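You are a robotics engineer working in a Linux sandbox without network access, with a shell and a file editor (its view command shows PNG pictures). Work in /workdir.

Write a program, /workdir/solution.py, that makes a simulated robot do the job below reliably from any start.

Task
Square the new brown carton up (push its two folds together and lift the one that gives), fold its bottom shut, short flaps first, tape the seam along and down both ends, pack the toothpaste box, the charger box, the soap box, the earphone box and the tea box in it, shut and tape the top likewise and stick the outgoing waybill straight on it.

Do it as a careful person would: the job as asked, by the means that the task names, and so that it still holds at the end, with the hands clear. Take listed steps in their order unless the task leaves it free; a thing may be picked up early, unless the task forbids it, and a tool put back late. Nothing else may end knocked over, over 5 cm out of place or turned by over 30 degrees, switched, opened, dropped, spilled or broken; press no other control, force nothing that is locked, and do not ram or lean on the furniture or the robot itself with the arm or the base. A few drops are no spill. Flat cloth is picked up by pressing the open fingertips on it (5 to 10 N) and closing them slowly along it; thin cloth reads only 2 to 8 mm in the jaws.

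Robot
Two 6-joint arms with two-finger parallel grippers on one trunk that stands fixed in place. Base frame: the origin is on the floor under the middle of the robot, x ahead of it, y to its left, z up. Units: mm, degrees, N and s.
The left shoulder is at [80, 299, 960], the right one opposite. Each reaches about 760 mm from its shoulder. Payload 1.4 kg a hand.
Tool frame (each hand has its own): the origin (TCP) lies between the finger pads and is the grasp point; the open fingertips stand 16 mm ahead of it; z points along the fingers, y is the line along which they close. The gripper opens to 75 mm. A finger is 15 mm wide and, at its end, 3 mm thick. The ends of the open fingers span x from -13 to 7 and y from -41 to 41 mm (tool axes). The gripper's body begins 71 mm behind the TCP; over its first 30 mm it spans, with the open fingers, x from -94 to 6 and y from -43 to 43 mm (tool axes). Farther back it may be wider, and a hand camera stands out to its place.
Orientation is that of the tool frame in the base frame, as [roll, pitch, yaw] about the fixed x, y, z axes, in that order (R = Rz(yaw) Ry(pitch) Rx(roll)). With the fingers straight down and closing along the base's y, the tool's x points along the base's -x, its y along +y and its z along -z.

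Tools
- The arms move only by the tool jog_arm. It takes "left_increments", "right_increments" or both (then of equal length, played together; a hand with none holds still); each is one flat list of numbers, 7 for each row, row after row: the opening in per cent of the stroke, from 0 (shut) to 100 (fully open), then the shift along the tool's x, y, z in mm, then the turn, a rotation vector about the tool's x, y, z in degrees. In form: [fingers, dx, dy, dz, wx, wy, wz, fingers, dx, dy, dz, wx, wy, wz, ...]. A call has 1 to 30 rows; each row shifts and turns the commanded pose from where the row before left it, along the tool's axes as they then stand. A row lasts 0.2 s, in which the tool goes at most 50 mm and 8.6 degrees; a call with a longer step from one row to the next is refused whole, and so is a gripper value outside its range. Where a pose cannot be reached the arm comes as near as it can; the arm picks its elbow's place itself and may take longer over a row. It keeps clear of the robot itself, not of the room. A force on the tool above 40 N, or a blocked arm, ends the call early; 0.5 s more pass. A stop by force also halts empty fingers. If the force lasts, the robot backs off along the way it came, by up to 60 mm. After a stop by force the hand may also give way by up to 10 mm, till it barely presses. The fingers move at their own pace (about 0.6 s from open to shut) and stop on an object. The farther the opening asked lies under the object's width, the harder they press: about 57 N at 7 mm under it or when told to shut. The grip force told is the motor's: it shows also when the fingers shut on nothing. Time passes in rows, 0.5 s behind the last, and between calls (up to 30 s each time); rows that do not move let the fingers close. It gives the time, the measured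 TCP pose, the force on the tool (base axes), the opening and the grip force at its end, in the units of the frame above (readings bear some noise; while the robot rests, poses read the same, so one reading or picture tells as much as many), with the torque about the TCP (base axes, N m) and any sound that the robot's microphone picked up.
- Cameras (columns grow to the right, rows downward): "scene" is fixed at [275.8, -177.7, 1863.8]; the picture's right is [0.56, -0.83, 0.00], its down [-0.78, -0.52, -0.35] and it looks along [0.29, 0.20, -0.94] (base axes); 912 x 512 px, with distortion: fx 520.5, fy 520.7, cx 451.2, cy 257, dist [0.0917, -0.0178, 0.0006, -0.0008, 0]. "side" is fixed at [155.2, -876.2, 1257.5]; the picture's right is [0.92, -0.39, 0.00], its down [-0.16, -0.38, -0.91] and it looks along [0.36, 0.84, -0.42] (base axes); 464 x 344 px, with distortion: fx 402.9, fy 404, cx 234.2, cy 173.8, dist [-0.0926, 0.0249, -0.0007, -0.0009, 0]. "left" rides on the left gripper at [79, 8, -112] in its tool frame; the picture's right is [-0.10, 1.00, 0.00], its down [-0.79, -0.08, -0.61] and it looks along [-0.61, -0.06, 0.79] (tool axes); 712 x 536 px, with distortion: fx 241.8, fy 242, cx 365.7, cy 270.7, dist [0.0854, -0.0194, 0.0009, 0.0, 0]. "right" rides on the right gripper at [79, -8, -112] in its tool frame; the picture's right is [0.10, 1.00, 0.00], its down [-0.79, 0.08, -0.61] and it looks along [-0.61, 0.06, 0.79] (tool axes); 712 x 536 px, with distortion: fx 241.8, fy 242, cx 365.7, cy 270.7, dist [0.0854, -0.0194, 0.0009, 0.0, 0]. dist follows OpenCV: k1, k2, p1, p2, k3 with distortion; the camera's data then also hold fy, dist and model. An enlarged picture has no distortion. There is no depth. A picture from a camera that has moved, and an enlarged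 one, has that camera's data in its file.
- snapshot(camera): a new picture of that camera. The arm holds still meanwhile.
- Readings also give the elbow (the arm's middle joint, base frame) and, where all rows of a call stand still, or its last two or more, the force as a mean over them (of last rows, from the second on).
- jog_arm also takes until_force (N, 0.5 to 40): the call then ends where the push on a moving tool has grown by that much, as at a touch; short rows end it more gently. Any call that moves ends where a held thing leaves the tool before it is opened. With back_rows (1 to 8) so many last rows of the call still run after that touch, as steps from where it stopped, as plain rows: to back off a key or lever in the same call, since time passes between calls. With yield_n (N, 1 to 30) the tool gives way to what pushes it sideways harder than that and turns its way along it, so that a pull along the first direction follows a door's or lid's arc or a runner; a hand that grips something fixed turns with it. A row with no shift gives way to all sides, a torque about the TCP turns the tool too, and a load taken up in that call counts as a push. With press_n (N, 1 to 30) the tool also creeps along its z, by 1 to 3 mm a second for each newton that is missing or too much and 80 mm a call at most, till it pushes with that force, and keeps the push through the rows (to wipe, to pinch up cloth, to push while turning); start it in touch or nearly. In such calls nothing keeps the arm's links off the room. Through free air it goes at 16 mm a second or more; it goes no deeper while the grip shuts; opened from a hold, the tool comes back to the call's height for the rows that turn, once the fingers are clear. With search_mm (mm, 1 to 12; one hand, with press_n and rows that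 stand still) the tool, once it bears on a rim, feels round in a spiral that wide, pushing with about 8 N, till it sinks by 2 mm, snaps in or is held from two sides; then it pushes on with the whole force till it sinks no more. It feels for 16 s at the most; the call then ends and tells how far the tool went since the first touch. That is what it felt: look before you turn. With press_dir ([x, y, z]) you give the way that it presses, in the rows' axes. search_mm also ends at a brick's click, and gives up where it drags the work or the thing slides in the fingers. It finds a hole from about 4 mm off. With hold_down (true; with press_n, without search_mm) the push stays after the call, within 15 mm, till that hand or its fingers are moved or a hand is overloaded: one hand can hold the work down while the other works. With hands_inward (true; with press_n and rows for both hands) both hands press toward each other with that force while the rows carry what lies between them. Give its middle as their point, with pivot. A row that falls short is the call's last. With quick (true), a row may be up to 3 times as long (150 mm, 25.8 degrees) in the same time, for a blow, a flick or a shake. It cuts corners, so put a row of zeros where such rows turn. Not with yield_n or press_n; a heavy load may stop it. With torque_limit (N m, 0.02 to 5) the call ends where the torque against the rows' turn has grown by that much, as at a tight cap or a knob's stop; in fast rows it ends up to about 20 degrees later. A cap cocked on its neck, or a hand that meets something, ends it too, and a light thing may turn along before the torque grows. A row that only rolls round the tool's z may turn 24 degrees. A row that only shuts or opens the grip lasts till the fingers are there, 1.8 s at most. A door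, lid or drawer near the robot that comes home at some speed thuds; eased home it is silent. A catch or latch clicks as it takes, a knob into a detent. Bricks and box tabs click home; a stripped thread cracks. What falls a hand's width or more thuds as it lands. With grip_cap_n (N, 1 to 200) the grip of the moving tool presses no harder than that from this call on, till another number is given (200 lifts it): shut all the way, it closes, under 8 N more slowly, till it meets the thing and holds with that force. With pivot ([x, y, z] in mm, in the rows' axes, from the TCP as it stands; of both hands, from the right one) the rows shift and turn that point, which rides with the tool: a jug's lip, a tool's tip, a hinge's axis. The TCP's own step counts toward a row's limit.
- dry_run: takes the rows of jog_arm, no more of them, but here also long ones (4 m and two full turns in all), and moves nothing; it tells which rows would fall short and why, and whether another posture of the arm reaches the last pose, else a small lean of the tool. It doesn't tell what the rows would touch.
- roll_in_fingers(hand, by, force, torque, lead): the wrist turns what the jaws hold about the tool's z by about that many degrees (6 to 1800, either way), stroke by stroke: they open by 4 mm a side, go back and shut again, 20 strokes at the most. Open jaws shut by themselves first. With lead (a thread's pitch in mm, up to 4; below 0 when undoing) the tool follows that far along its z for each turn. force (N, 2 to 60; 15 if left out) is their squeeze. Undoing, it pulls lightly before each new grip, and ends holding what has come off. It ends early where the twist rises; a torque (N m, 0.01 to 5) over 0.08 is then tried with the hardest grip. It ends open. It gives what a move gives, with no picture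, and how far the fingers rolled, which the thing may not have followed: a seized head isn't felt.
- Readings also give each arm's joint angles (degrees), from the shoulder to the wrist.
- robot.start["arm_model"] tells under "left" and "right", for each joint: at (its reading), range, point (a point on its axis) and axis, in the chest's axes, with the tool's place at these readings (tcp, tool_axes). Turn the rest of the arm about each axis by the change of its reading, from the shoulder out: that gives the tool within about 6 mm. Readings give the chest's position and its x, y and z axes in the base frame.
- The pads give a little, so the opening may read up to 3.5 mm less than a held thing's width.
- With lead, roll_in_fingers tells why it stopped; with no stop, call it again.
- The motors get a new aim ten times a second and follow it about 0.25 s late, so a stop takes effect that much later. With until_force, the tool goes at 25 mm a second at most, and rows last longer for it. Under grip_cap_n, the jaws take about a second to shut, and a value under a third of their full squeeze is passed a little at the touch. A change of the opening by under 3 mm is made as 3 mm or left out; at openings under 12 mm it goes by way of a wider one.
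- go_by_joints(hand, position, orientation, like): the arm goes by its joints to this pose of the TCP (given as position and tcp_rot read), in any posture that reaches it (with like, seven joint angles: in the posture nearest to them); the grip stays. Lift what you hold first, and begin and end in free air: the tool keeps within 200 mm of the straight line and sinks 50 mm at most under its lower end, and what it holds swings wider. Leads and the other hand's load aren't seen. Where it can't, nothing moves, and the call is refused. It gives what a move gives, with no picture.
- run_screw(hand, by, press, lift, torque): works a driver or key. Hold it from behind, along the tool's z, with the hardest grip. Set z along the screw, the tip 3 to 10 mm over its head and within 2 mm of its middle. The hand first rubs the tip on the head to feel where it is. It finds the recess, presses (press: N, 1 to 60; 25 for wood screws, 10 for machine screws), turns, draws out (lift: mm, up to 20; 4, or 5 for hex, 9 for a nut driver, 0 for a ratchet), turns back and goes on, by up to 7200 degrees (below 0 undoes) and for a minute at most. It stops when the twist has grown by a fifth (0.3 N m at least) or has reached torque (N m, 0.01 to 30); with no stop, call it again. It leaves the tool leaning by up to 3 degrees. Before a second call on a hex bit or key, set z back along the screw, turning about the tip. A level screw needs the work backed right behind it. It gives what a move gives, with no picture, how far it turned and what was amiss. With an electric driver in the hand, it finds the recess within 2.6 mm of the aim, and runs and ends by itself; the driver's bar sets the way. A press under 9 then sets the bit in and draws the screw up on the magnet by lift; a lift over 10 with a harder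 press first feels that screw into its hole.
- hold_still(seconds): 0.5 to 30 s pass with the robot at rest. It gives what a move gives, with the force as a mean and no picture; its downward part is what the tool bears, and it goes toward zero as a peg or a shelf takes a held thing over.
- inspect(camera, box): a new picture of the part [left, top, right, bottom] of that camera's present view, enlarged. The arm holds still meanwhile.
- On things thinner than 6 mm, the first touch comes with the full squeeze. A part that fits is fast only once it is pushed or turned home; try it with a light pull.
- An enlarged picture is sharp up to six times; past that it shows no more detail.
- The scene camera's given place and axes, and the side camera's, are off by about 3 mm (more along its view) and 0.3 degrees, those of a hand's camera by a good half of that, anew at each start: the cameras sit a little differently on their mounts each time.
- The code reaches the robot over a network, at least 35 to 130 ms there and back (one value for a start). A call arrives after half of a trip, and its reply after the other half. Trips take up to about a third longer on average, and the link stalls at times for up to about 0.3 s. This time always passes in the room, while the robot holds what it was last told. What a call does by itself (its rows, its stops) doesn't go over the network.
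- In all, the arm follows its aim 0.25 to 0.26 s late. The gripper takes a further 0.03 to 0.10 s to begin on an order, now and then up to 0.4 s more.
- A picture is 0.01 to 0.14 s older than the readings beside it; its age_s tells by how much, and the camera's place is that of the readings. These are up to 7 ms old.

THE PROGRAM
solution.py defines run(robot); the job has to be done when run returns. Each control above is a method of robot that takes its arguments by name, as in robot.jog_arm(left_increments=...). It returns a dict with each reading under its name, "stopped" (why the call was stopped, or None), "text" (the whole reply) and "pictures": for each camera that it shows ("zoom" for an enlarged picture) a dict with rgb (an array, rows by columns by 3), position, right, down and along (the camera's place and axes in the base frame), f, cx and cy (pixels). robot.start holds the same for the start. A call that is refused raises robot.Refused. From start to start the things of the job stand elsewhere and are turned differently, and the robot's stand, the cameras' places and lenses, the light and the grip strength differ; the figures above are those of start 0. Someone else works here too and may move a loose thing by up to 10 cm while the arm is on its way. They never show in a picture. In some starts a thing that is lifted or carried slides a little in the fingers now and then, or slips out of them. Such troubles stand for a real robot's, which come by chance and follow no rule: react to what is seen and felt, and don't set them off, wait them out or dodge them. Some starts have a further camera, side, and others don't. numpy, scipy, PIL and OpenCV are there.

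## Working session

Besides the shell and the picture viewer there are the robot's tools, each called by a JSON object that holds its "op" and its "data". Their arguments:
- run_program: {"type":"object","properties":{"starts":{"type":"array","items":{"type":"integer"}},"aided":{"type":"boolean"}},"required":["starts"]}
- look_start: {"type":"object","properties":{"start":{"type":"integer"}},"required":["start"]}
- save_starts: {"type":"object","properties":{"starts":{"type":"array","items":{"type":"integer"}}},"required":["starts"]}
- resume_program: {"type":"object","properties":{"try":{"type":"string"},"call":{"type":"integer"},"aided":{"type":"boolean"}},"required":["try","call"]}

Start 0 reads:
clock: 0.0
left_position: [321.8, 281.4, 965.1]
left_tcp_rot: [-179.5, 0.6, 179.9]
left_contact_force: [-0.9, 0.5, -0.4]
left_wrist_torque: [-0.03, -0.04, 0.03]
left_finger_gap: 75.0
left_grip_force: 0.2
left_joint angles: [3.2, 7.0, 0.0, 100.5, 72.0, 89.6, 3.1]
left_elbow: [112.0, 296.9, 1222.0]
right_position: [270.7, -30.8, 966.8]
right_tcp_rot: [178.9, 0.1, -179.8]
right_contact_force: [-0.5, -0.2, -0.2]
right_wrist_torque: [0.01, 0.0, 0.02]
right_finger_gap: 75.0
right_grip_force: 0.0
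right_joint angles: [46.3, 21.0, 0.0, 82.6, 75.5, 89.4, 46.1]
right_elbow: [138.9, -217.0, 1205.9]
chest position: [0.1, 0.0, 960.1]
chest axes: [[1.0, -0.0004, 0.0], [0.0004, 1.0, 0.0], [0.0, 0.0, 1.0]]
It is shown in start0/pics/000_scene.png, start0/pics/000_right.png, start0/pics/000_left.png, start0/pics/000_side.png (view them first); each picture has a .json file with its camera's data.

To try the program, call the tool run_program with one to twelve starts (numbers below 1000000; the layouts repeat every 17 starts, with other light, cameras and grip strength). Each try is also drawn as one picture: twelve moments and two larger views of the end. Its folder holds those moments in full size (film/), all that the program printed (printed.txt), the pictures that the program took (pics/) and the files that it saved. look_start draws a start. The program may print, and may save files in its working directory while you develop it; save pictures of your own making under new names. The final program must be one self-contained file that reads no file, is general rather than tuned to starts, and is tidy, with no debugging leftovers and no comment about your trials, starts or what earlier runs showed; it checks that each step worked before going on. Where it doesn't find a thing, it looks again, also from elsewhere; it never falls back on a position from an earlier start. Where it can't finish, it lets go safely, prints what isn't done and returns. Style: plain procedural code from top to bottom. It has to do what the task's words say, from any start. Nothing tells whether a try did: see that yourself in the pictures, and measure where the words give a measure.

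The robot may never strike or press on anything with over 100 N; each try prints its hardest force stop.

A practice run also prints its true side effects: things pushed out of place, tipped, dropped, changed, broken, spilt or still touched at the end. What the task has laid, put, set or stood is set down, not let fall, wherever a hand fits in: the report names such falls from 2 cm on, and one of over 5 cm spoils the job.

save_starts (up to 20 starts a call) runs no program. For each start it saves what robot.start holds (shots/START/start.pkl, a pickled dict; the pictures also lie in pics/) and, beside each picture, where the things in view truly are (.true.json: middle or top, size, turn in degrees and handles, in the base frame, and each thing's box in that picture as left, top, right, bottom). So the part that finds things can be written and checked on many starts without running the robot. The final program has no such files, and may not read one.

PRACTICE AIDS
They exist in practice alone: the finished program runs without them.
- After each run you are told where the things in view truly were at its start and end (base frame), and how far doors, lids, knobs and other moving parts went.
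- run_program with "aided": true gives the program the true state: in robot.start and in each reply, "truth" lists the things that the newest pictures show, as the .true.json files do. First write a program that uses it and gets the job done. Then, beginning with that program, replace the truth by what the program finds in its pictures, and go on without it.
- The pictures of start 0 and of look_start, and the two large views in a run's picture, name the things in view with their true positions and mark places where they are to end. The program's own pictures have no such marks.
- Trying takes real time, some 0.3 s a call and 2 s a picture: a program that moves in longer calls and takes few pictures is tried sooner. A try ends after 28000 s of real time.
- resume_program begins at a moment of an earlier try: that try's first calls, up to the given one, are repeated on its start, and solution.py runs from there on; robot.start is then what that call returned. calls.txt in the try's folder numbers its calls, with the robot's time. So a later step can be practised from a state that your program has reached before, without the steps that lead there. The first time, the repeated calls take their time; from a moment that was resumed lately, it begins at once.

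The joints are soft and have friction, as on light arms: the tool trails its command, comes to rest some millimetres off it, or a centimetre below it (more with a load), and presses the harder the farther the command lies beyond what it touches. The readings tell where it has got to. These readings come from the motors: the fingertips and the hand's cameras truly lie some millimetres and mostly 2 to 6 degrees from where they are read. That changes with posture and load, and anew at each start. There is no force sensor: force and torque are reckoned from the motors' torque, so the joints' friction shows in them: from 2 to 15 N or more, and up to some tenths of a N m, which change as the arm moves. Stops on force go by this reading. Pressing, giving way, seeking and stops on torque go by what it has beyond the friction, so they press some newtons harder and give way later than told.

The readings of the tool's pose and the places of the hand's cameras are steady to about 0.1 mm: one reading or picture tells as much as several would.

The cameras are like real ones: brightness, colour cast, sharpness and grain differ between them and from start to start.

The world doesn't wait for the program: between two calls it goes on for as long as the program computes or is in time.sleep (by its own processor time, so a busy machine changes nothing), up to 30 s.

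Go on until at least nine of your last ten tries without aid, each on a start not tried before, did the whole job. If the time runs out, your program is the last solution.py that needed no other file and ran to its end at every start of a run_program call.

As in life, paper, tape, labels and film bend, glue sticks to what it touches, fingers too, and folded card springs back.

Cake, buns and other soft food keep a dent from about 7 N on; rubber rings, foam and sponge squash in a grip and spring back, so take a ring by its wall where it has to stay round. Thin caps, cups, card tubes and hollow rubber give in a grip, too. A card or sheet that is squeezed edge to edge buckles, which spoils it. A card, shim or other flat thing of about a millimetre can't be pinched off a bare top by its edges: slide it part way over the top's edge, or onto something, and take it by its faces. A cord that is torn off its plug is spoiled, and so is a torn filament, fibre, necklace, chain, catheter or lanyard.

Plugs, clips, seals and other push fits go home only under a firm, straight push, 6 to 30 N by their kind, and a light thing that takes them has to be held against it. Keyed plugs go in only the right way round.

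```bash
cd /workdir; ls -laR . | head -50; nproc; free -g; python3 -V
```

```text
.:
total 16
drwxr-xr-x  4 agent agent 4096 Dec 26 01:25 .
drwxr-xr-x 22 root  root  4096 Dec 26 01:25 ..
drwxr-xr-x  2 agent agent 4096 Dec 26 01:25 pics
drwxr-xr-x  3 agent agent 4096 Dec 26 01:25 start0

./pics:
total 8
drwxr-xr-x 2 agent agent 4096 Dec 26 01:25 .
drwxr-xr-x 4 agent agent 4096 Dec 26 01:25 ..

./start0:
total 12
drwxr-xr-x 3 agent agent 4096 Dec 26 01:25 .
drwxr-xr-x 4 agent agent 4096 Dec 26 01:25 ..
drwxr-xr-x 2 agent agent 4096 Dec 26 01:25 pics

./start0/pics:
total 1768
drwxr-xr-x 2 agent agent   4096 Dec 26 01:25 .
drwxr-xr-x 3 agent agent   4096 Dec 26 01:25 ..
-rw-r--r-- 1 agent agent    271 Jan  1  1970 000_left.json
-rw-r--r-- 1 agent agent 413571 Jan  1  1970 000_left.png
-rw-r--r-- 1 agent agent    269 Jan  1  1970 000_right.json
-rw-r--r-- 1 agent agent 513542 Jan  1  1970 000_right.png
-rw-r--r-- 1 agent agent    275 Jan  1  1970 000_scene.json
-rw-r--r-- 1 agent agent 633128 Jan  1  1970 000_scene.png
-rw-r--r-- 1 agent agent    277 Jan  1  1970 000_side.json
-rw-r--r-- 1 agent agent 218801 Jan  1  1970 000_side.png
2
               total        used        free      shared  buff/cache   available
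Mem:               3           0           3           0           0           3
Swap:              0           0           0
Python 3.13.15
```

View /workdir/start0/pics/000_scene.png

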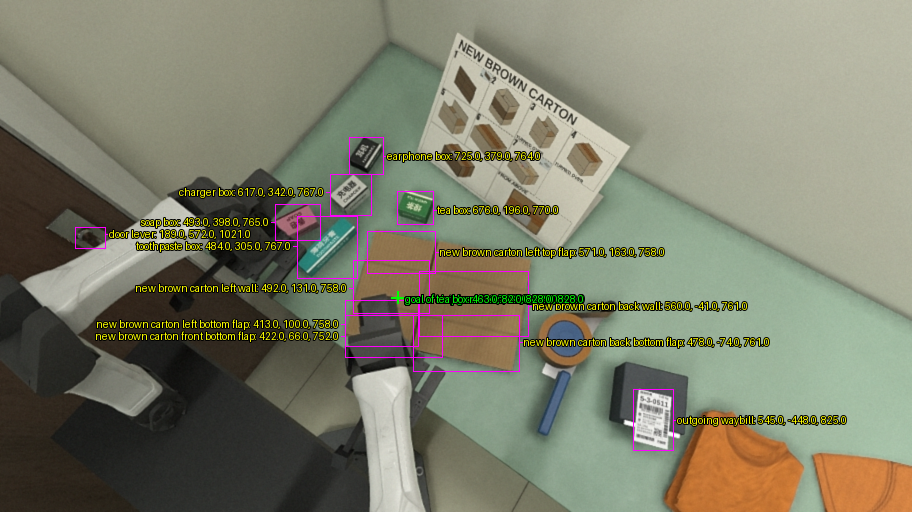

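View /workdir/start0/pics/000_right.png

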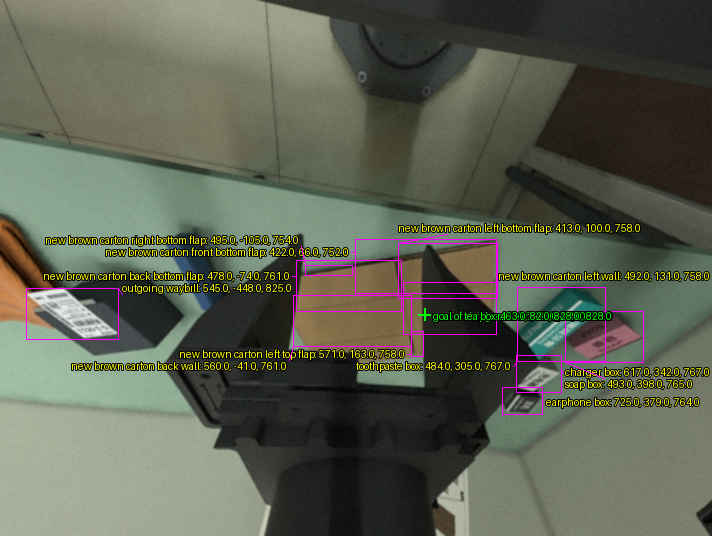

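View /workdir/start0/pics/000_left.png

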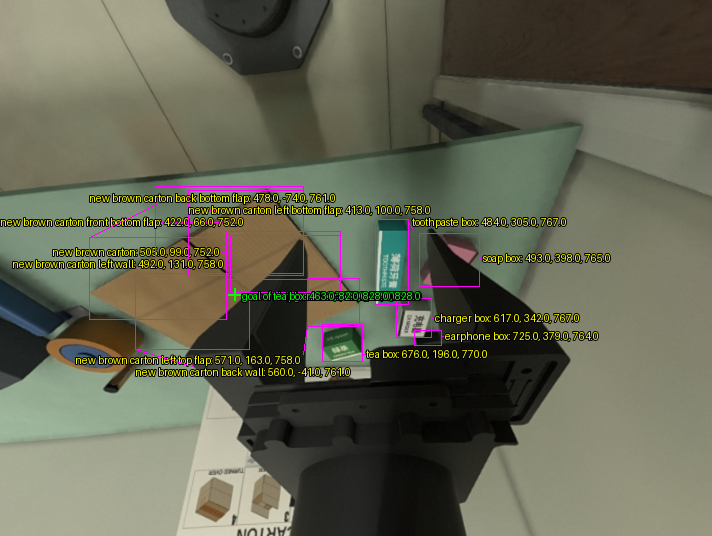

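View /workdir/start0/pics/000_side.png

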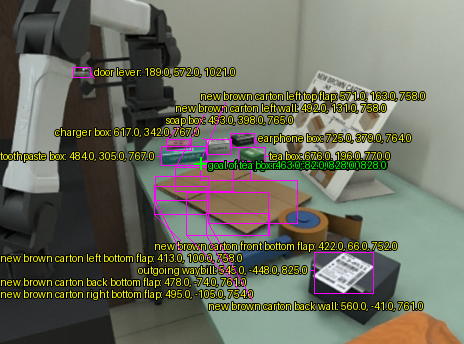

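{"op": "save_starts", "data": {"starts": [0,1,2,3,4,5,6,7,8,9,10,11,12,13,14,15,16]}}

```text
shots/0: start.pkl, pics/000_scene.true.json, pics/000_right.true.json, pics/000_left.true.json, pics/000_side.true.json
shots/1: start.pkl, pics/000_scene.true.json, pics/000_right.true.json, pics/000_left.true.json, pics/000_side.true.json
shots/2: start.pkl, pics/000_scene.true.json, pics/000_right.true.json, pics/000_left.true.json, pics/000_side.true.json
shots/3: start.pkl, pics/000_scene.true.json, pics/000_right.true.json, pics/000_left.true.json, pics/000_side.true.json
shots/4: start.pkl, pics/000_scene.true.json, pics/000_right.true.json, pics/000_left.true.json, pics/000_side.true.json
shots/5: start.pkl, pics/000_scene.true.json, pics/000_right.true.json, pics/000_left.true.json, pics/000_side.true.json
shots/6: start.pkl, pics/000_scene.true.json, pics/000_right.true.json, pics/000_left.true.json, pics/000_side.true.json
shots/7: start.pkl, pics/000_scene.true.json, pics/000_right.true.json, pics/000_left.true.json, pics/000_side.true.json
shots/8: start.pkl, pics/000_scene.true.json, pics/000_right.true.json, pics/000_left.true.json, pics/000_side.true.json
shots/9: start.pkl, pics/000_scene.true.json, pics/000_right.true.json, pics/000_left.true.json, pics/000_side.true.json
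shots/10: start.pkl, pics/000_scene.true.json, pics/000_right.true.json, pics/000_left.true.json, pics/000_side.true.json
shots/11: start.pkl, pics/000_scene.true.json, pics/000_right.true.json, pics/000_left.true.json, pics/000_side.true.json
shots/12: start.pkl, pics/000_scene.true.json, pics/000_right.true.json, pics/000_left.true.json, pics/000_side.true.json
shots/13: start.pkl, pics/000_scene.true.json, pics/000_right.true.json, pics/000_left.true.json, pics/000_side.true.json
shots/14: start.pkl, pics/000_scene.true.json, pics/000_right.true.json, pics/000_left.true.json, pics/000_side.true.json
shots/15: start.pkl, pics/000_scene.true.json, pics/000_right.true.json, pics/000_left.true.json, pics/000_side.true.json
shots/16: start.pkl, pics/000_scene.true.json, pics/000_right.true.json, pics/000_left.true.json, pics/000_side.true.json
```

```bash
cd /workdir; cat start0/pics/*.json; ls -R shots | head -40; pip list 2>/dev/null
```

```text
{"position": [241.4, 289.8, 1076.1], "right": [0.1011, 0.9948, -0.0087], "down": [0.7813, -0.074, 0.6198], "along": [0.616, -0.0694, -0.7847], "f": 241.8, "cx": 365.7, "cy": 270.7, "fy": 242.0, "dist": [0.0854, -0.0194, 0.0009, 0.0, 0], "model": "radial", "age_s": 0.037}{"position": [192.0, -41.0, 1078.1], "right": [-0.0999, 0.9948, 0.017], "down": [0.786, 0.0684, 0.6144], "along": [0.6101, 0.0747, -0.7888], "f": 241.8, "cx": 365.7, "cy": 270.7, "fy": 242.0, "dist": [0.0854, -0.0194, 0.0009, 0.0, 0], "model": "radial", "age_s": 0.053}{"position": [275.8, -177.7, 1863.8], "right": [0.5564, -0.8309, 0.0], "down": [-0.7777, -0.5208, -0.3522], "along": [0.2926, 0.196, -0.9359], "f": 520.5, "cx": 451.2, "cy": 257.0, "fy": 520.7, "dist": [0.0917, -0.0178, 0.0006, -0.0008, 0], "model": "radial", "age_s": 0.046}{"position": [155.2, -876.2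, 1257.5], "right": [0.9201, -0.3916, 0.0], "down": [-0.1629, -0.3826, -0.9094], "along": [0.3562, 0.8368, -0.4159], "f": 402.9, "cx": 234.2, "cy": 173.8, "fy": 404.0, "dist": [-0.0926, 0.0249, -0.0007, -0.0009, 0], "model": "radial", "age_s": 0.071}shots:
0
1
10
11
12
13
14
15
16
2
3
4
5
6
7
8
9

shots/0:
pics
start.pkl

shots/0/pics:
000_left.json
000_left.png
000_left.true.json
000_right.json
000_right.png
000_right.true.json
000_scene.json
000_scene.png
000_scene.true.json
000_side.json
000_side.png
000_side.true.json

shots/1:
pics
start.pkl
```

```bash
cd /workdir; python3 -c "
import json
for c in ['scene','right','left','side']:
    d=json.load(open(f'shots/0/pics/000_{c}.true.json'))
    print(c, type(d))
    for t in (d if isinstance(d,list) else d.items()): print('  ',t)
"; python3 -c "
import pickle
d=pickle.load(open('/workdir/shots/0/start.pkl','rb'))
for k,v in d.items():
    if k=='pictures':
        for c,p in v.items(): print(c,{a:(b if a!='rgb' else b.shape) for a,b in p.items()})
    else: print(k,':',v)
"; python3 -c "
import importlib.metadata as m
print([ (d.name,d.version) for d in m.distributions()])"; which gcc g++ cc
```

```text
scene <class 'dict'>
   ('time_s', 0.0)
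   ('things', [{'name': 'new brown carton', 'centre': [505.0, 99.0, 752.0], 'size': [220.0, 101.0, 4.0], 'yaw': -68.0, 'tilt': 0, 'foot_top_z': [750.0, 753.0]}, {'name': 'toothpaste box', 'centre': [484.0, 305.0, 767.0], 'size': [145.0, 40.0, 34.0], 'yaw': -7.0, 'tilt': 0, 'foot_top_z': [750.0, 784.0], 'box': [297, 216, 357, 278]}, {'name': 'new brown carton inside', 'top': [463.0, 82.0, 828.0], 'size': [208.0, 138.0], 'yaw': -68.0}, {'name': 'charger box', 'centre': [617.0, 342.0, 767.0], 'size': [75.0, 52.0, 34.0], 'yaw': -9.0, 'tilt': 0, 'foot_top_z': [750.0, 784.0], 'box': [330, 174, 371, 215]}, {'name': 'soap box', 'centre': [493.0, 398.0, 765.0], 'size': [80.0, 52.0, 30.0], 'yaw': 154.0, 'tilt': 0, 'foot_top_z': [750.0, 780.0], 'box': [275, 204, 320, 240]}, {'name': 'earphone box', 'centre': [725.0, 379.0, 764.0], 'size': [72.0, 50.0, 28.0], 'yaw': 6.0, 'tilt': 0, 'foot_top_z': [750.0, 778.0], 'box': [349, 137, 383, 174]}, {'name': 'tea box', 'centre': [676.0, 196.0, 770.0], 'size': [68.0, 50.0, 40.0], 'yaw': 105.0, 'tilt': 0, 'foot_top_z': [750.0, 790.0], 'box': [397, 191, 433, 224]}, {'name': 'outgoing waybill', 'centre': [545.0, -448.0, 825.0], 'size': [60.0, 94.0, 0.0], 'yaw': -69.0, 'tilt': 0, 'foot_top_z': [824.0, 826.0], 'box': [633, 389, 673, 450]}, {'name': 'new brown carton front bottom flap', 'centre': [422.0, 66.0, 752.0], 'handles': [[381.0, 88.0, 752.0]], 'moves': 'turns', 'axis': [-0.37, 0.93, 0.0], 'pivot': [458.0, 80.0, 752.0], 'now': 0.0, 'shut_open': [90.0, 0.0], 'box': [345, 315, 442, 357]}, {'name': 'new brown carton left bottom flap', 'centre': [413.0, 100.0, 758.0], 'handles': [[394.0, 66.0, 759.0]], 'moves': 'turns', 'axis': [0.37, -0.93, 0.03], 'pivot': [448.0, 114.0, 758.0], 'now': 0.0, 'shut_open': [90.0, 0.0], 'box': [345, 300, 418, 346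]}, {'name': 'new brown carton back bottom flap', 'centre': [478.0, -74.0, 761.0], 'handles': [[464.0, -118.0, 761.0]], 'moves': 'turns', 'axis': [0.37, -0.93, 0.0], 'pivot': [513.0, -59.0, 761.0], 'now': 0.0, 'shut_open': [90.0, 0.0], 'box': [413, 315, 519, 371]}, {'name': 'new brown carton left wall', 'centre': [492.0, 131.0, 758.0], 'moves': 'turns', 'axis': [-0.93, -0.37, 0.0], 'pivot': [520.0, 62.0, 759.0], 'now': 2.0, 'shut_open': [90.0, 0.0], 'box': [353, 260, 429, 313]}, {'name': 'new brown carton right bottom flap', 'centre': [495.0, -105.0, 754.0], 'handles': [[458.0, -93.0, 754.0]], 'moves': 'turns', 'axis': [-0.37, 0.93, -0.03], 'pivot': [530.0, -90.0, 754.0], 'now': -0.0, 'shut_open': [90.0, 0.0]}, {'name': 'door lever', 'centre': [189.0, 572.0, 1021.0], 'handles': [[158.0, 494.0, 1022.0]], 'moves': 'turns', 'axis': [0.0, -1.0, 0.0], 'pivot': [228.0, 552.0, 1020.0], 'now': -0.0, 'shut_open': [0.0, 40.0], 'box': [75, 227, 105, 248]}, {'name': 'new brown carton left top flap', 'centre': [571.0, 163.0, 758.0], 'handles': [[598.0, 174.0, 758.0]], 'moves': 'turns', 'axis': [-0.37, 0.93, -0.03], 'pivot': [535.0, 149.0, 758.0], 'now': 0.0, 'shut_open': [90.0, 0.0], 'box': [367, 231, 435, 273]}, {'name': 'new brown carton back wall', 'centre': [560.0, -41.0, 761.0], 'moves': 'turns', 'axis': [-0.93, -0.37, 0.0], 'pivot': [601.0, -143.0, 759.0], 'now': 178.0, 'shut_open': [90.0, 0.0], 'box': [419, 271, 528, 336]}])
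right <class 'dict'>
   ('time_s', 0.0)
   ('things', [{'name': 'new brown carton', 'centre': [505.0, 99.0, 752.0], 'size': [220.0, 101.0, 4.0], 'yaw': -68.0, 'tilt': 0, 'foot_top_z': [750.0, 753.0]}, {'name': 'toothpaste box', 'centre': [484.0, 305.0, 767.0], 'size': [145.0, 40.0, 34.0], 'yaw': -7.0, 'tilt': 0, 'foot_top_z': [750.0, 784.0], 'box': [517, 287, 605, 361]}, {'name': 'new brown carton inside', 'top': [463.0, 82.0, 828.0], 'size': [208.0, 138.0], 'yaw': -68.0}, {'name': 'charger box', 'centre': [617.0, 342.0, 767.0], 'size': [75.0, 52.0, 34.0], 'yaw': -9.0, 'tilt': 0, 'foot_top_z': [750.0, 784.0], 'box': [516, 355, 561, 392]}, {'name': 'soap box', 'centre': [493.0, 398.0, 765.0], 'size': [80.0, 52.0, 30.0], 'yaw': 154.0, 'tilt': 0, 'foot_top_z': [750.0, 780.0], 'box': [565, 311, 643, 362]}, {'name': 'earphone box', 'centre': [725.0, 379.0, 764.0], 'size': [72.0, 50.0, 28.0], 'yaw': 6.0, 'tilt': 0, 'foot_top_z': [750.0, 778.0], 'box': [502, 387, 542, 414]}, {'name': 'tea box', 'centre': [676.0, 196.0, 770.0], 'size': [68.0, 50.0, 40.0], 'yaw': 105.0, 'tilt': 0, 'foot_top_z': [750.0, 790.0]}, {'name': 'outgoing waybill', 'centre': [545.0, -448.0, 825.0], 'size': [60.0, 94.0, 0.0], 'yaw': -69.0, 'tilt': 0, 'foot_top_z': [824.0, 826.0], 'box': [26, 288, 118, 339]}, {'name': 'new brown carton front bottom flap', 'centre': [422.0, 66.0, 752.0], 'handles': [[381.0, 88.0, 752.0]], 'moves': 'turns', 'axis': [-0.37, 0.93, 0.0], 'pivot': [458.0, 80.0, 752.0], 'now': 0.0, 'shut_open': [90.0, 0.0], 'box': [355, 239, 496, 293]}, {'name': 'new brown carton left bottom flap', 'centre': [413.0, 100.0, 758.0], 'handles': [[394.0, 66.0, 759.0]], 'moves': 'turns', 'axis': [0.37, -0.93, 0.03], 'pivot': [448.0, 114.0, 758.0], 'now': 0.0, 'shut_open': [90.0, 0.0], 'box': [398, 243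, 497, 298]}, {'name': 'new brown carton back bottom flap', 'centre': [478.0, -74.0, 761.0], 'handles': [[464.0, -118.0, 761.0]], 'moves': 'turns', 'axis': [0.37, -0.93, 0.0], 'pivot': [513.0, -59.0, 761.0], 'now': 0.0, 'shut_open': [90.0, 0.0], 'box': [296, 260, 401, 311]}, {'name': 'new brown carton left wall', 'centre': [492.0, 131.0, 758.0], 'moves': 'turns', 'axis': [-0.93, -0.37, 0.0], 'pivot': [520.0, 62.0, 759.0], 'now': 2.0, 'shut_open': [90.0, 0.0], 'box': [403, 282, 496, 334]}, {'name': 'new brown carton right bottom flap', 'centre': [495.0, -105.0, 754.0], 'handles': [[458.0, -93.0, 754.0]], 'moves': 'turns', 'axis': [-0.37, 0.93, -0.03], 'pivot': [530.0, -90.0, 754.0], 'now': -0.0, 'shut_open': [90.0, 0.0], 'box': [305, 265, 352, 275]}, {'name': 'door lever', 'centre': [189.0, 572.0, 1021.0], 'handles': [[158.0, 494.0, 1022.0]], 'moves': 'turns', 'axis': [0.0, -1.0, 0.0], 'pivot': [228.0, 552.0, 1020.0], 'now': -0.0, 'shut_open': [0.0, 40.0]}, {'name': 'new brown carton left top flap', 'centre': [571.0, 163.0, 758.0], 'handles': [[598.0, 174.0, 758.0]], 'moves': 'turns', 'axis': [-0.37, 0.93, -0.03], 'pivot': [535.0, 149.0, 758.0], 'now': 0.0, 'shut_open': [90.0, 0.0], 'box': [411, 331, 423, 356]}, {'name': 'new brown carton back wall', 'centre': [560.0, -41.0, 761.0], 'moves': 'turns', 'axis': [-0.93, -0.37, 0.0], 'pivot': [601.0, -143.0, 759.0], 'now': 178.0, 'shut_open': [90.0, 0.0], 'box': [293, 295, 411, 346]}])
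left <class 'dict'>
   ('time_s', 0.0)
   ('things', [{'name': 'new brown carton', 'centre': [505.0, 99.0, 752.0], 'size': [220.0, 101.0, 4.0], 'yaw': -68.0, 'tilt': 0, 'foot_top_z': [750.0, 753.0], 'box': [226, 231, 340, 279]}, {'name': 'toothpaste box', 'centre': [484.0, 305.0, 767.0], 'size': [145.0, 40.0, 34.0], 'yaw': -7.0, 'tilt': 0, 'foot_top_z': [750.0, 784.0], 'box': [375, 219, 408, 304]}, {'name': 'new brown carton inside', 'top': [463.0, 82.0, 828.0], 'size': [208.0, 138.0], 'yaw': -68.0}, {'name': 'charger box', 'centre': [617.0, 342.0, 767.0], 'size': [75.0, 52.0, 34.0], 'yaw': -9.0, 'tilt': 0, 'foot_top_z': [750.0, 784.0], 'box': [396, 298, 431, 337]}, {'name': 'soap box', 'centre': [493.0, 398.0, 765.0], 'size': [80.0, 52.0, 30.0], 'yaw': 154.0, 'tilt': 0, 'foot_top_z': [750.0, 780.0], 'box': [419, 233, 479, 286]}, {'name': 'earphone box', 'centre': [725.0, 379.0, 764.0], 'size': [72.0, 50.0, 28.0], 'yaw': 6.0, 'tilt': 0, 'foot_top_z': [750.0, 778.0], 'box': [414, 330, 441, 345]}, {'name': 'tea box', 'centre': [676.0, 196.0, 770.0], 'size': [68.0, 50.0, 40.0], 'yaw': 105.0, 'tilt': 0, 'foot_top_z': [750.0, 790.0], 'box': [322, 324, 362, 361]}, {'name': 'outgoing waybill', 'centre': [545.0, -448.0, 825.0], 'size': [60.0, 94.0, 0.0], 'yaw': -69.0, 'tilt': 0, 'foot_top_z': [824.0, 826.0]}, {'name': 'new brown carton front bottom flap', 'centre': [422.0, 66.0, 752.0], 'handles': [[381.0, 88.0, 752.0]], 'moves': 'turns', 'axis': [-0.37, 0.93, 0.0], 'pivot': [458.0, 80.0, 752.0], 'now': 0.0, 'shut_open': [90.0, 0.0], 'box': [155, 186, 303, 273]}, {'name': 'new brown carton left bottom flap', 'centre': [413.0, 100.0, 758.0], 'handles': [[394.0, 66.0, 759.0]], 'moves': 'turns', 'axis': [0.37, -0.93, 0.03], 'pivot': [448.0, 114.0, 758.0], 'now': 0.0, 'shut_open': [90.0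, 0.0], 'box': [188, 190, 303, 275]}, {'name': 'new brown carton back bottom flap', 'centre': [478.0, -74.0, 761.0], 'handles': [[464.0, -118.0, 761.0]], 'moves': 'turns', 'axis': [0.37, -0.93, 0.0], 'pivot': [513.0, -59.0, 761.0], 'now': 0.0, 'shut_open': [90.0, 0.0], 'box': [89, 237, 226, 319]}, {'name': 'new brown carton left wall', 'centre': [492.0, 131.0, 758.0], 'moves': 'turns', 'axis': [-0.93, -0.37, 0.0], 'pivot': [520.0, 62.0, 759.0], 'now': 2.0, 'shut_open': [90.0, 0.0], 'box': [230, 235, 340, 292]}, {'name': 'new brown carton right bottom flap', 'centre': [495.0, -105.0, 754.0], 'handles': [[458.0, -93.0, 754.0]], 'moves': 'turns', 'axis': [-0.37, 0.93, -0.03], 'pivot': [530.0, -90.0, 754.0], 'now': -0.0, 'shut_open': [90.0, 0.0]}, {'name': 'door lever', 'centre': [189.0, 572.0, 1021.0], 'handles': [[158.0, 494.0, 1022.0]], 'moves': 'turns', 'axis': [0.0, -1.0, 0.0], 'pivot': [228.0, 552.0, 1020.0], 'now': -0.0, 'shut_open': [0.0, 40.0]}, {'name': 'new brown carton left top flap', 'centre': [571.0, 163.0, 758.0], 'handles': [[598.0, 174.0, 758.0]], 'moves': 'turns', 'axis': [-0.37, 0.93, -0.03], 'pivot': [535.0, 149.0, 758.0], 'now': 0.0, 'shut_open': [90.0, 0.0], 'box': [307, 278, 359, 326]}, {'name': 'new brown carton back wall', 'centre': [560.0, -41.0, 761.0], 'moves': 'turns', 'axis': [-0.93, -0.37, 0.0], 'pivot': [601.0, -143.0, 759.0], 'now': 178.0, 'shut_open': [90.0, 0.0], 'box': [135, 273, 249, 349]}])
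side <class 'dict'>
   ('time_s', 0.0)
   ('things', [{'name': 'new brown carton', 'centre': [505.0, 99.0, 752.0], 'size': [220.0, 101.0, 4.0], 'yaw': -68.0, 'tilt': 0, 'foot_top_z': [750.0, 753.0]}, {'name': 'toothpaste box', 'centre': [484.0, 305.0, 767.0], 'size': [145.0, 40.0, 34.0], 'yaw': -7.0, 'tilt': 0, 'foot_top_z': [750.0, 784.0], 'box': [161, 146, 207, 165]}, {'name': 'new brown carton inside', 'top': [463.0, 82.0, 828.0], 'size': [208.0, 138.0], 'yaw': -68.0}, {'name': 'charger box', 'centre': [617.0, 342.0, 767.0], 'size': [75.0, 52.0, 34.0], 'yaw': -9.0, 'tilt': 0, 'foot_top_z': [750.0, 784.0], 'box': [206, 139, 231, 154]}, {'name': 'soap box', 'centre': [493.0, 398.0, 765.0], 'size': [80.0, 52.0, 30.0], 'yaw': 154.0, 'tilt': 0, 'foot_top_z': [750.0, 780.0], 'box': [166, 139, 191, 150]}, {'name': 'earphone box', 'centre': [725.0, 379.0, 764.0], 'size': [72.0, 50.0, 28.0], 'yaw': 6.0, 'tilt': 0, 'foot_top_z': [750.0, 778.0], 'box': [230, 133, 254, 147]}, {'name': 'tea box', 'centre': [676.0, 196.0, 770.0], 'size': [68.0, 50.0, 40.0], 'yaw': 105.0, 'tilt': 0, 'foot_top_z': [750.0, 790.0], 'box': [239, 147, 265, 169]}, {'name': 'outgoing waybill', 'centre': [545.0, -448.0, 825.0], 'size': [60.0, 94.0, 0.0], 'yaw': -69.0, 'tilt': 0, 'foot_top_z': [824.0, 826.0], 'box': [314, 252, 373, 293]}, {'name': 'new brown carton front bottom flap', 'centre': [422.0, 66.0, 752.0], 'handles': [[381.0, 88.0, 752.0]], 'moves': 'turns', 'axis': [-0.37, 0.93, 0.0], 'pivot': [458.0, 80.0, 752.0], 'now': 0.0, 'shut_open': [90.0, 0.0], 'box': [154, 186, 206, 214]}, {'name': 'new brown carton left bottom flap', 'centre': [413.0, 100.0, 758.0], 'handles': [[394.0, 66.0, 759.0]], 'moves': 'turns', 'axis': [0.37, -0.93, 0.03], 'pivot': [448.0, 114.0, 758.0], 'now': 0.0, 'shut_open': [90.0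, 0.0], 'box': [155, 176, 208, 200]}, {'name': 'new brown carton back bottom flap', 'centre': [478.0, -74.0, 761.0], 'handles': [[464.0, -118.0, 761.0]], 'moves': 'turns', 'axis': [0.37, -0.93, 0.0], 'pivot': [513.0, -59.0, 761.0], 'now': 0.0, 'shut_open': [90.0, 0.0], 'box': [186, 192, 268, 235]}, {'name': 'new brown carton left wall', 'centre': [492.0, 131.0, 758.0], 'moves': 'turns', 'axis': [-0.93, -0.37, 0.0], 'pivot': [520.0, 62.0, 759.0], 'now': 2.0, 'shut_open': [90.0, 0.0], 'box': [175, 167, 233, 191]}, {'name': 'new brown carton right bottom flap', 'centre': [495.0, -105.0, 754.0], 'handles': [[458.0, -93.0, 754.0]], 'moves': 'turns', 'axis': [-0.37, 0.93, -0.03], 'pivot': [530.0, -90.0, 754.0], 'now': -0.0, 'shut_open': [90.0, 0.0], 'box': [206, 213, 269, 235]}, {'name': 'door lever', 'centre': [189.0, 572.0, 1021.0], 'handles': [[158.0, 494.0, 1022.0]], 'moves': 'turns', 'axis': [0.0, -1.0, 0.0], 'pivot': [228.0, 552.0, 1020.0], 'now': -0.0, 'shut_open': [0.0, 40.0], 'box': [73, 67, 90, 77]}, {'name': 'new brown carton left top flap', 'centre': [571.0, 163.0, 758.0], 'handles': [[598.0, 174.0, 758.0]], 'moves': 'turns', 'axis': [-0.37, 0.93, -0.03], 'pivot': [535.0, 149.0, 758.0], 'now': 0.0, 'shut_open': [90.0, 0.0], 'box': [200, 161, 250, 180]}, {'name': 'new brown carton back wall', 'centre': [560.0, -41.0, 761.0], 'moves': 'turns', 'axis': [-0.93, -0.37, 0.0], 'pivot': [601.0, -143.0, 759.0], 'now': 178.0, 'shut_open': [90.0, 0.0], 'box': [208, 180, 297, 223]}])
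stopped : None
text : clock: 0.0
left_position: [321.8, 281.4, 965.1]
left_tcp_rot: [-179.5, 0.6, 179.9]
left_contact_force: [-0.9, 0.5, -0.4]
left_wrist_torque: [-0.03, -0.04, 0.03]
left_finger_gap: 75.0
left_grip_force: 0.2
left_joint angles: [3.2, 7.0, 0.0, 100.5, 72.0, 89.6, 3.1]
left_elbow: [112.0, 296.9, 1222.0]
right_position: [270.7, -30.8, 966.8]
right_tcp_rot: [178.9, 0.1, -179.8]
right_contact_force: [-0.5, -0.2, -0.2]
right_wrist_torque: [0.01, 0.0, 0.02]
right_finger_gap: 75.0
right_grip_force: 0.0
right_joint angles: [46.3, 21.0, 0.0, 82.6, 75.5, 89.4, 46.1]
right_elbow: [138.9, -217.0, 1205.9]
chest position: [0.1, 0.0, 960.1]
chest axes: [[1.0, -0.0004, 0.0], [0.0004, 1.0, 0.0], [0.0, 0.0, 1.0]]
clock : 0.0
left_position : [321.8, 281.4, 965.1]
left_tcp_rot : [-179.5, 0.6, 179.9]
left_contact_force : [-0.9, 0.5, -0.4]
left_wrist_torque : [-0.03, -0.04, 0.03]
left_finger_gap : 75.0
left_grip_force : 0.2
left_joint angles : [3.2, 7.0, 0.0, 100.5, 72.0, 89.6, 3.1]
left_elbow : [112.0, 296.9, 1222.0]
right_position : [270.7, -30.8, 966.8]
right_tcp_rot : [178.9, 0.1, -179.8]
right_contact_force : [-0.5, -0.2, -0.2]
right_wrist_torque : [0.01, 0.0, 0.02]
right_finger_gap : 75.0
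right_grip_force : 0.0
right_joint angles : [46.3, 21.0, 0.0, 82.6, 75.5, 89.4, 46.1]
right_elbow : [138.9, -217.0, 1205.9]
chest position : [0.1, 0.0, 960.1]
chest axes : [[1.0, -0.0004, 0.0], [0.0004, 1.0, 0.0], [0.0, 0.0, 1.0]]
scene {'position': array([ 275.8, -177.7, 1863.8]), 'right': array([ 0.5564, -0.8309,  0.    ]), 'down': array([-0.7777, -0.5208, -0.3522]), 'along': array([ 0.2926,  0.196 , -0.9359]), 'f': 520.5, 'cx': 451.2, 'cy': 257.0, 'fy': 520.7, 'dist': array([ 0.0917, -0.0178,  0.0006, -0.0008,  0.    ]), 'model': 'radial', 'age_s': 0.046, 'rgb': (512, 912, 3)}
right {'position': array([ 192. ,  -41. , 1078.1]), 'right': array([-0.0999,  0.9948,  0.017 ]), 'down': array([0.786 , 0.0684, 0.6144]), 'along': array([ 0.6101,  0.0747, -0.7888]), 'f': 241.8, 'cx': 365.7, 'cy': 270.7, 'fy': 242.0, 'dist': array([ 0.0854, -0.0194,  0.0009,  0.    ,  0.    ]), 'model': 'radial', 'age_s': 0.053, 'rgb': (536, 712, 3)}
left {'position': array([ 241.4,  289.8, 1076.1]), 'right': array([ 0.1011,  0.9948, -0.0087]), 'down': array([ 0.7813, -0.074 ,  0.6198]), 'along': array([ 0.616 , -0.0694, -0.7847]), 'f': 241.8, 'cx': 365.7, 'cy': 270.7, 'fy': 242.0, 'dist': array([ 0.0854, -0.0194,  0.0009,  0.    ,  0.    ]), 'model': 'radial', 'age_s': 0.037, 'rgb': (536, 712, 3)}
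side {'position': array([ 155.2, -876.2, 1257.5]), 'right': array([ 0.9201, -0.3916,  0.    ]), 'down': array([-0.1629, -0.3826, -0.9094]), 'along': array([ 0.3562,  0.8368, -0.4159]), 'f': 402.9, 'cx': 234.2, 'cy': 173.8, 'fy': 404.0, 'dist': array([-0.0926,  0.0249, -0.0007, -0.0009,  0.    ]), 'model': 'radial', 'age_s': 0.071, 'rgb': (344, 464, 3)}
arm_model : {'left': {'at': [3.22, 6.98, 0.0, 100.47, 71.97, 89.56, 3.12], 'range': [[-148.0, 173.0], [-88.0, 118.0], [0.0, 0.0], [2.0, 175.0], [-88.0, 88.0], [2.0, 178.0], [-118.0, 118.0]], 'point': [[60.0, 300.0, -40.9], [80.0, 298.9, 0.0], [80.0, 298.9, 0.0], [112.0, 297.1, 262.0], [363.3, 282.9, 245.8], [403.5, 280.7, 172.2], [364.4, 282.6, 136.5]], 'axis': [[0.0, 0.0, -1.0], [0.0561, 0.9984, 0.0], [0.0, 0.0, 0.0], [0.0561, 0.9984, 0.0], [0.0561, 0.9984, 0.0], [0.9984, -0.0561, 0.0103], [-0.0098, 0.0082, 0.9999]], 'slides': [False, False, False, False, False, False, False], 'tcp': [321.7, 281.6, 5.1], 'tool_axes': [[-1.0, 0.0017, -0.0098], [0.0017, 1.0, -0.0082], [0.0098, -0.0082, -0.9999]]}, 'right': {'at': [46.31, 21.05, 0.0, 82.55, 75.51, 89.35, 46.09], 'range': [[-148.0, 173.0], [-88.0, 118.0], [0.0, 0.0], [2.0, 175.0], [-88.0, 88.0], [2.0, 178.0], [-118.0, 118.0]], 'point': [[60.0, -300.0, -40.9], [73.8, -285.5, 0.0], [73.8, -285.5, 0.0], [139.3, -217.0, 246.4], [313.6, -34.6, 247.1], [341.6, -5.2, 173.7], [314.4, -33.1, 137.8]], 'axis': [[0.0, 0.0, 1.0], [-0.723, 0.6908, 0.0], [0.0, 0.0, 0.0], [-0.723, 0.6908, 0.0], [-0.723, 0.6908, 0.0], [-0.6907, -0.7229, -0.0154], [0.0025, 0.0189, -0.9998]], 'slides': [False, False, False, False, False, False, False], 'tcp': [270.8, -30.8, 6.7], 'tool_axes': [[-1.0, -0.0039, -0.0025], [-0.0039, 0.9998, 0.0189], [0.0025, 0.0189, -0.9998]]}}
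[('opencv-python-headless', '4.12.0.88'), ('PyOpenGL', '3.1.10'), ('scipy', '1.16.1'), ('pillow', '12.3.0'), ('fsspec', '2024.12.0'), ('numpy', '2.3.5'), ('absl-py', '2.2.2'), ('glfw', '2.10.0'), ('mujoco', '3.10.0'), ('etils', '1.12.0'), ('typing_extensions', '4.15.0'), ('importlib_resources', '6.4.4'), ('zipp', '3.21.0')]which: no gcc in (/usr/local/sbin:/usr/local/bin:/usr/sbin:/usr/bin:/sbin:/bin)
which: no g++ in (/usr/local/sbin:/usr/local/bin:/usr/sbin:/usr/bin:/sbin:/bin)
which: no cc in (/usr/local/sbin:/usr/local/bin:/usr/sbin:/usr/bin:/sbin:/bin)
```

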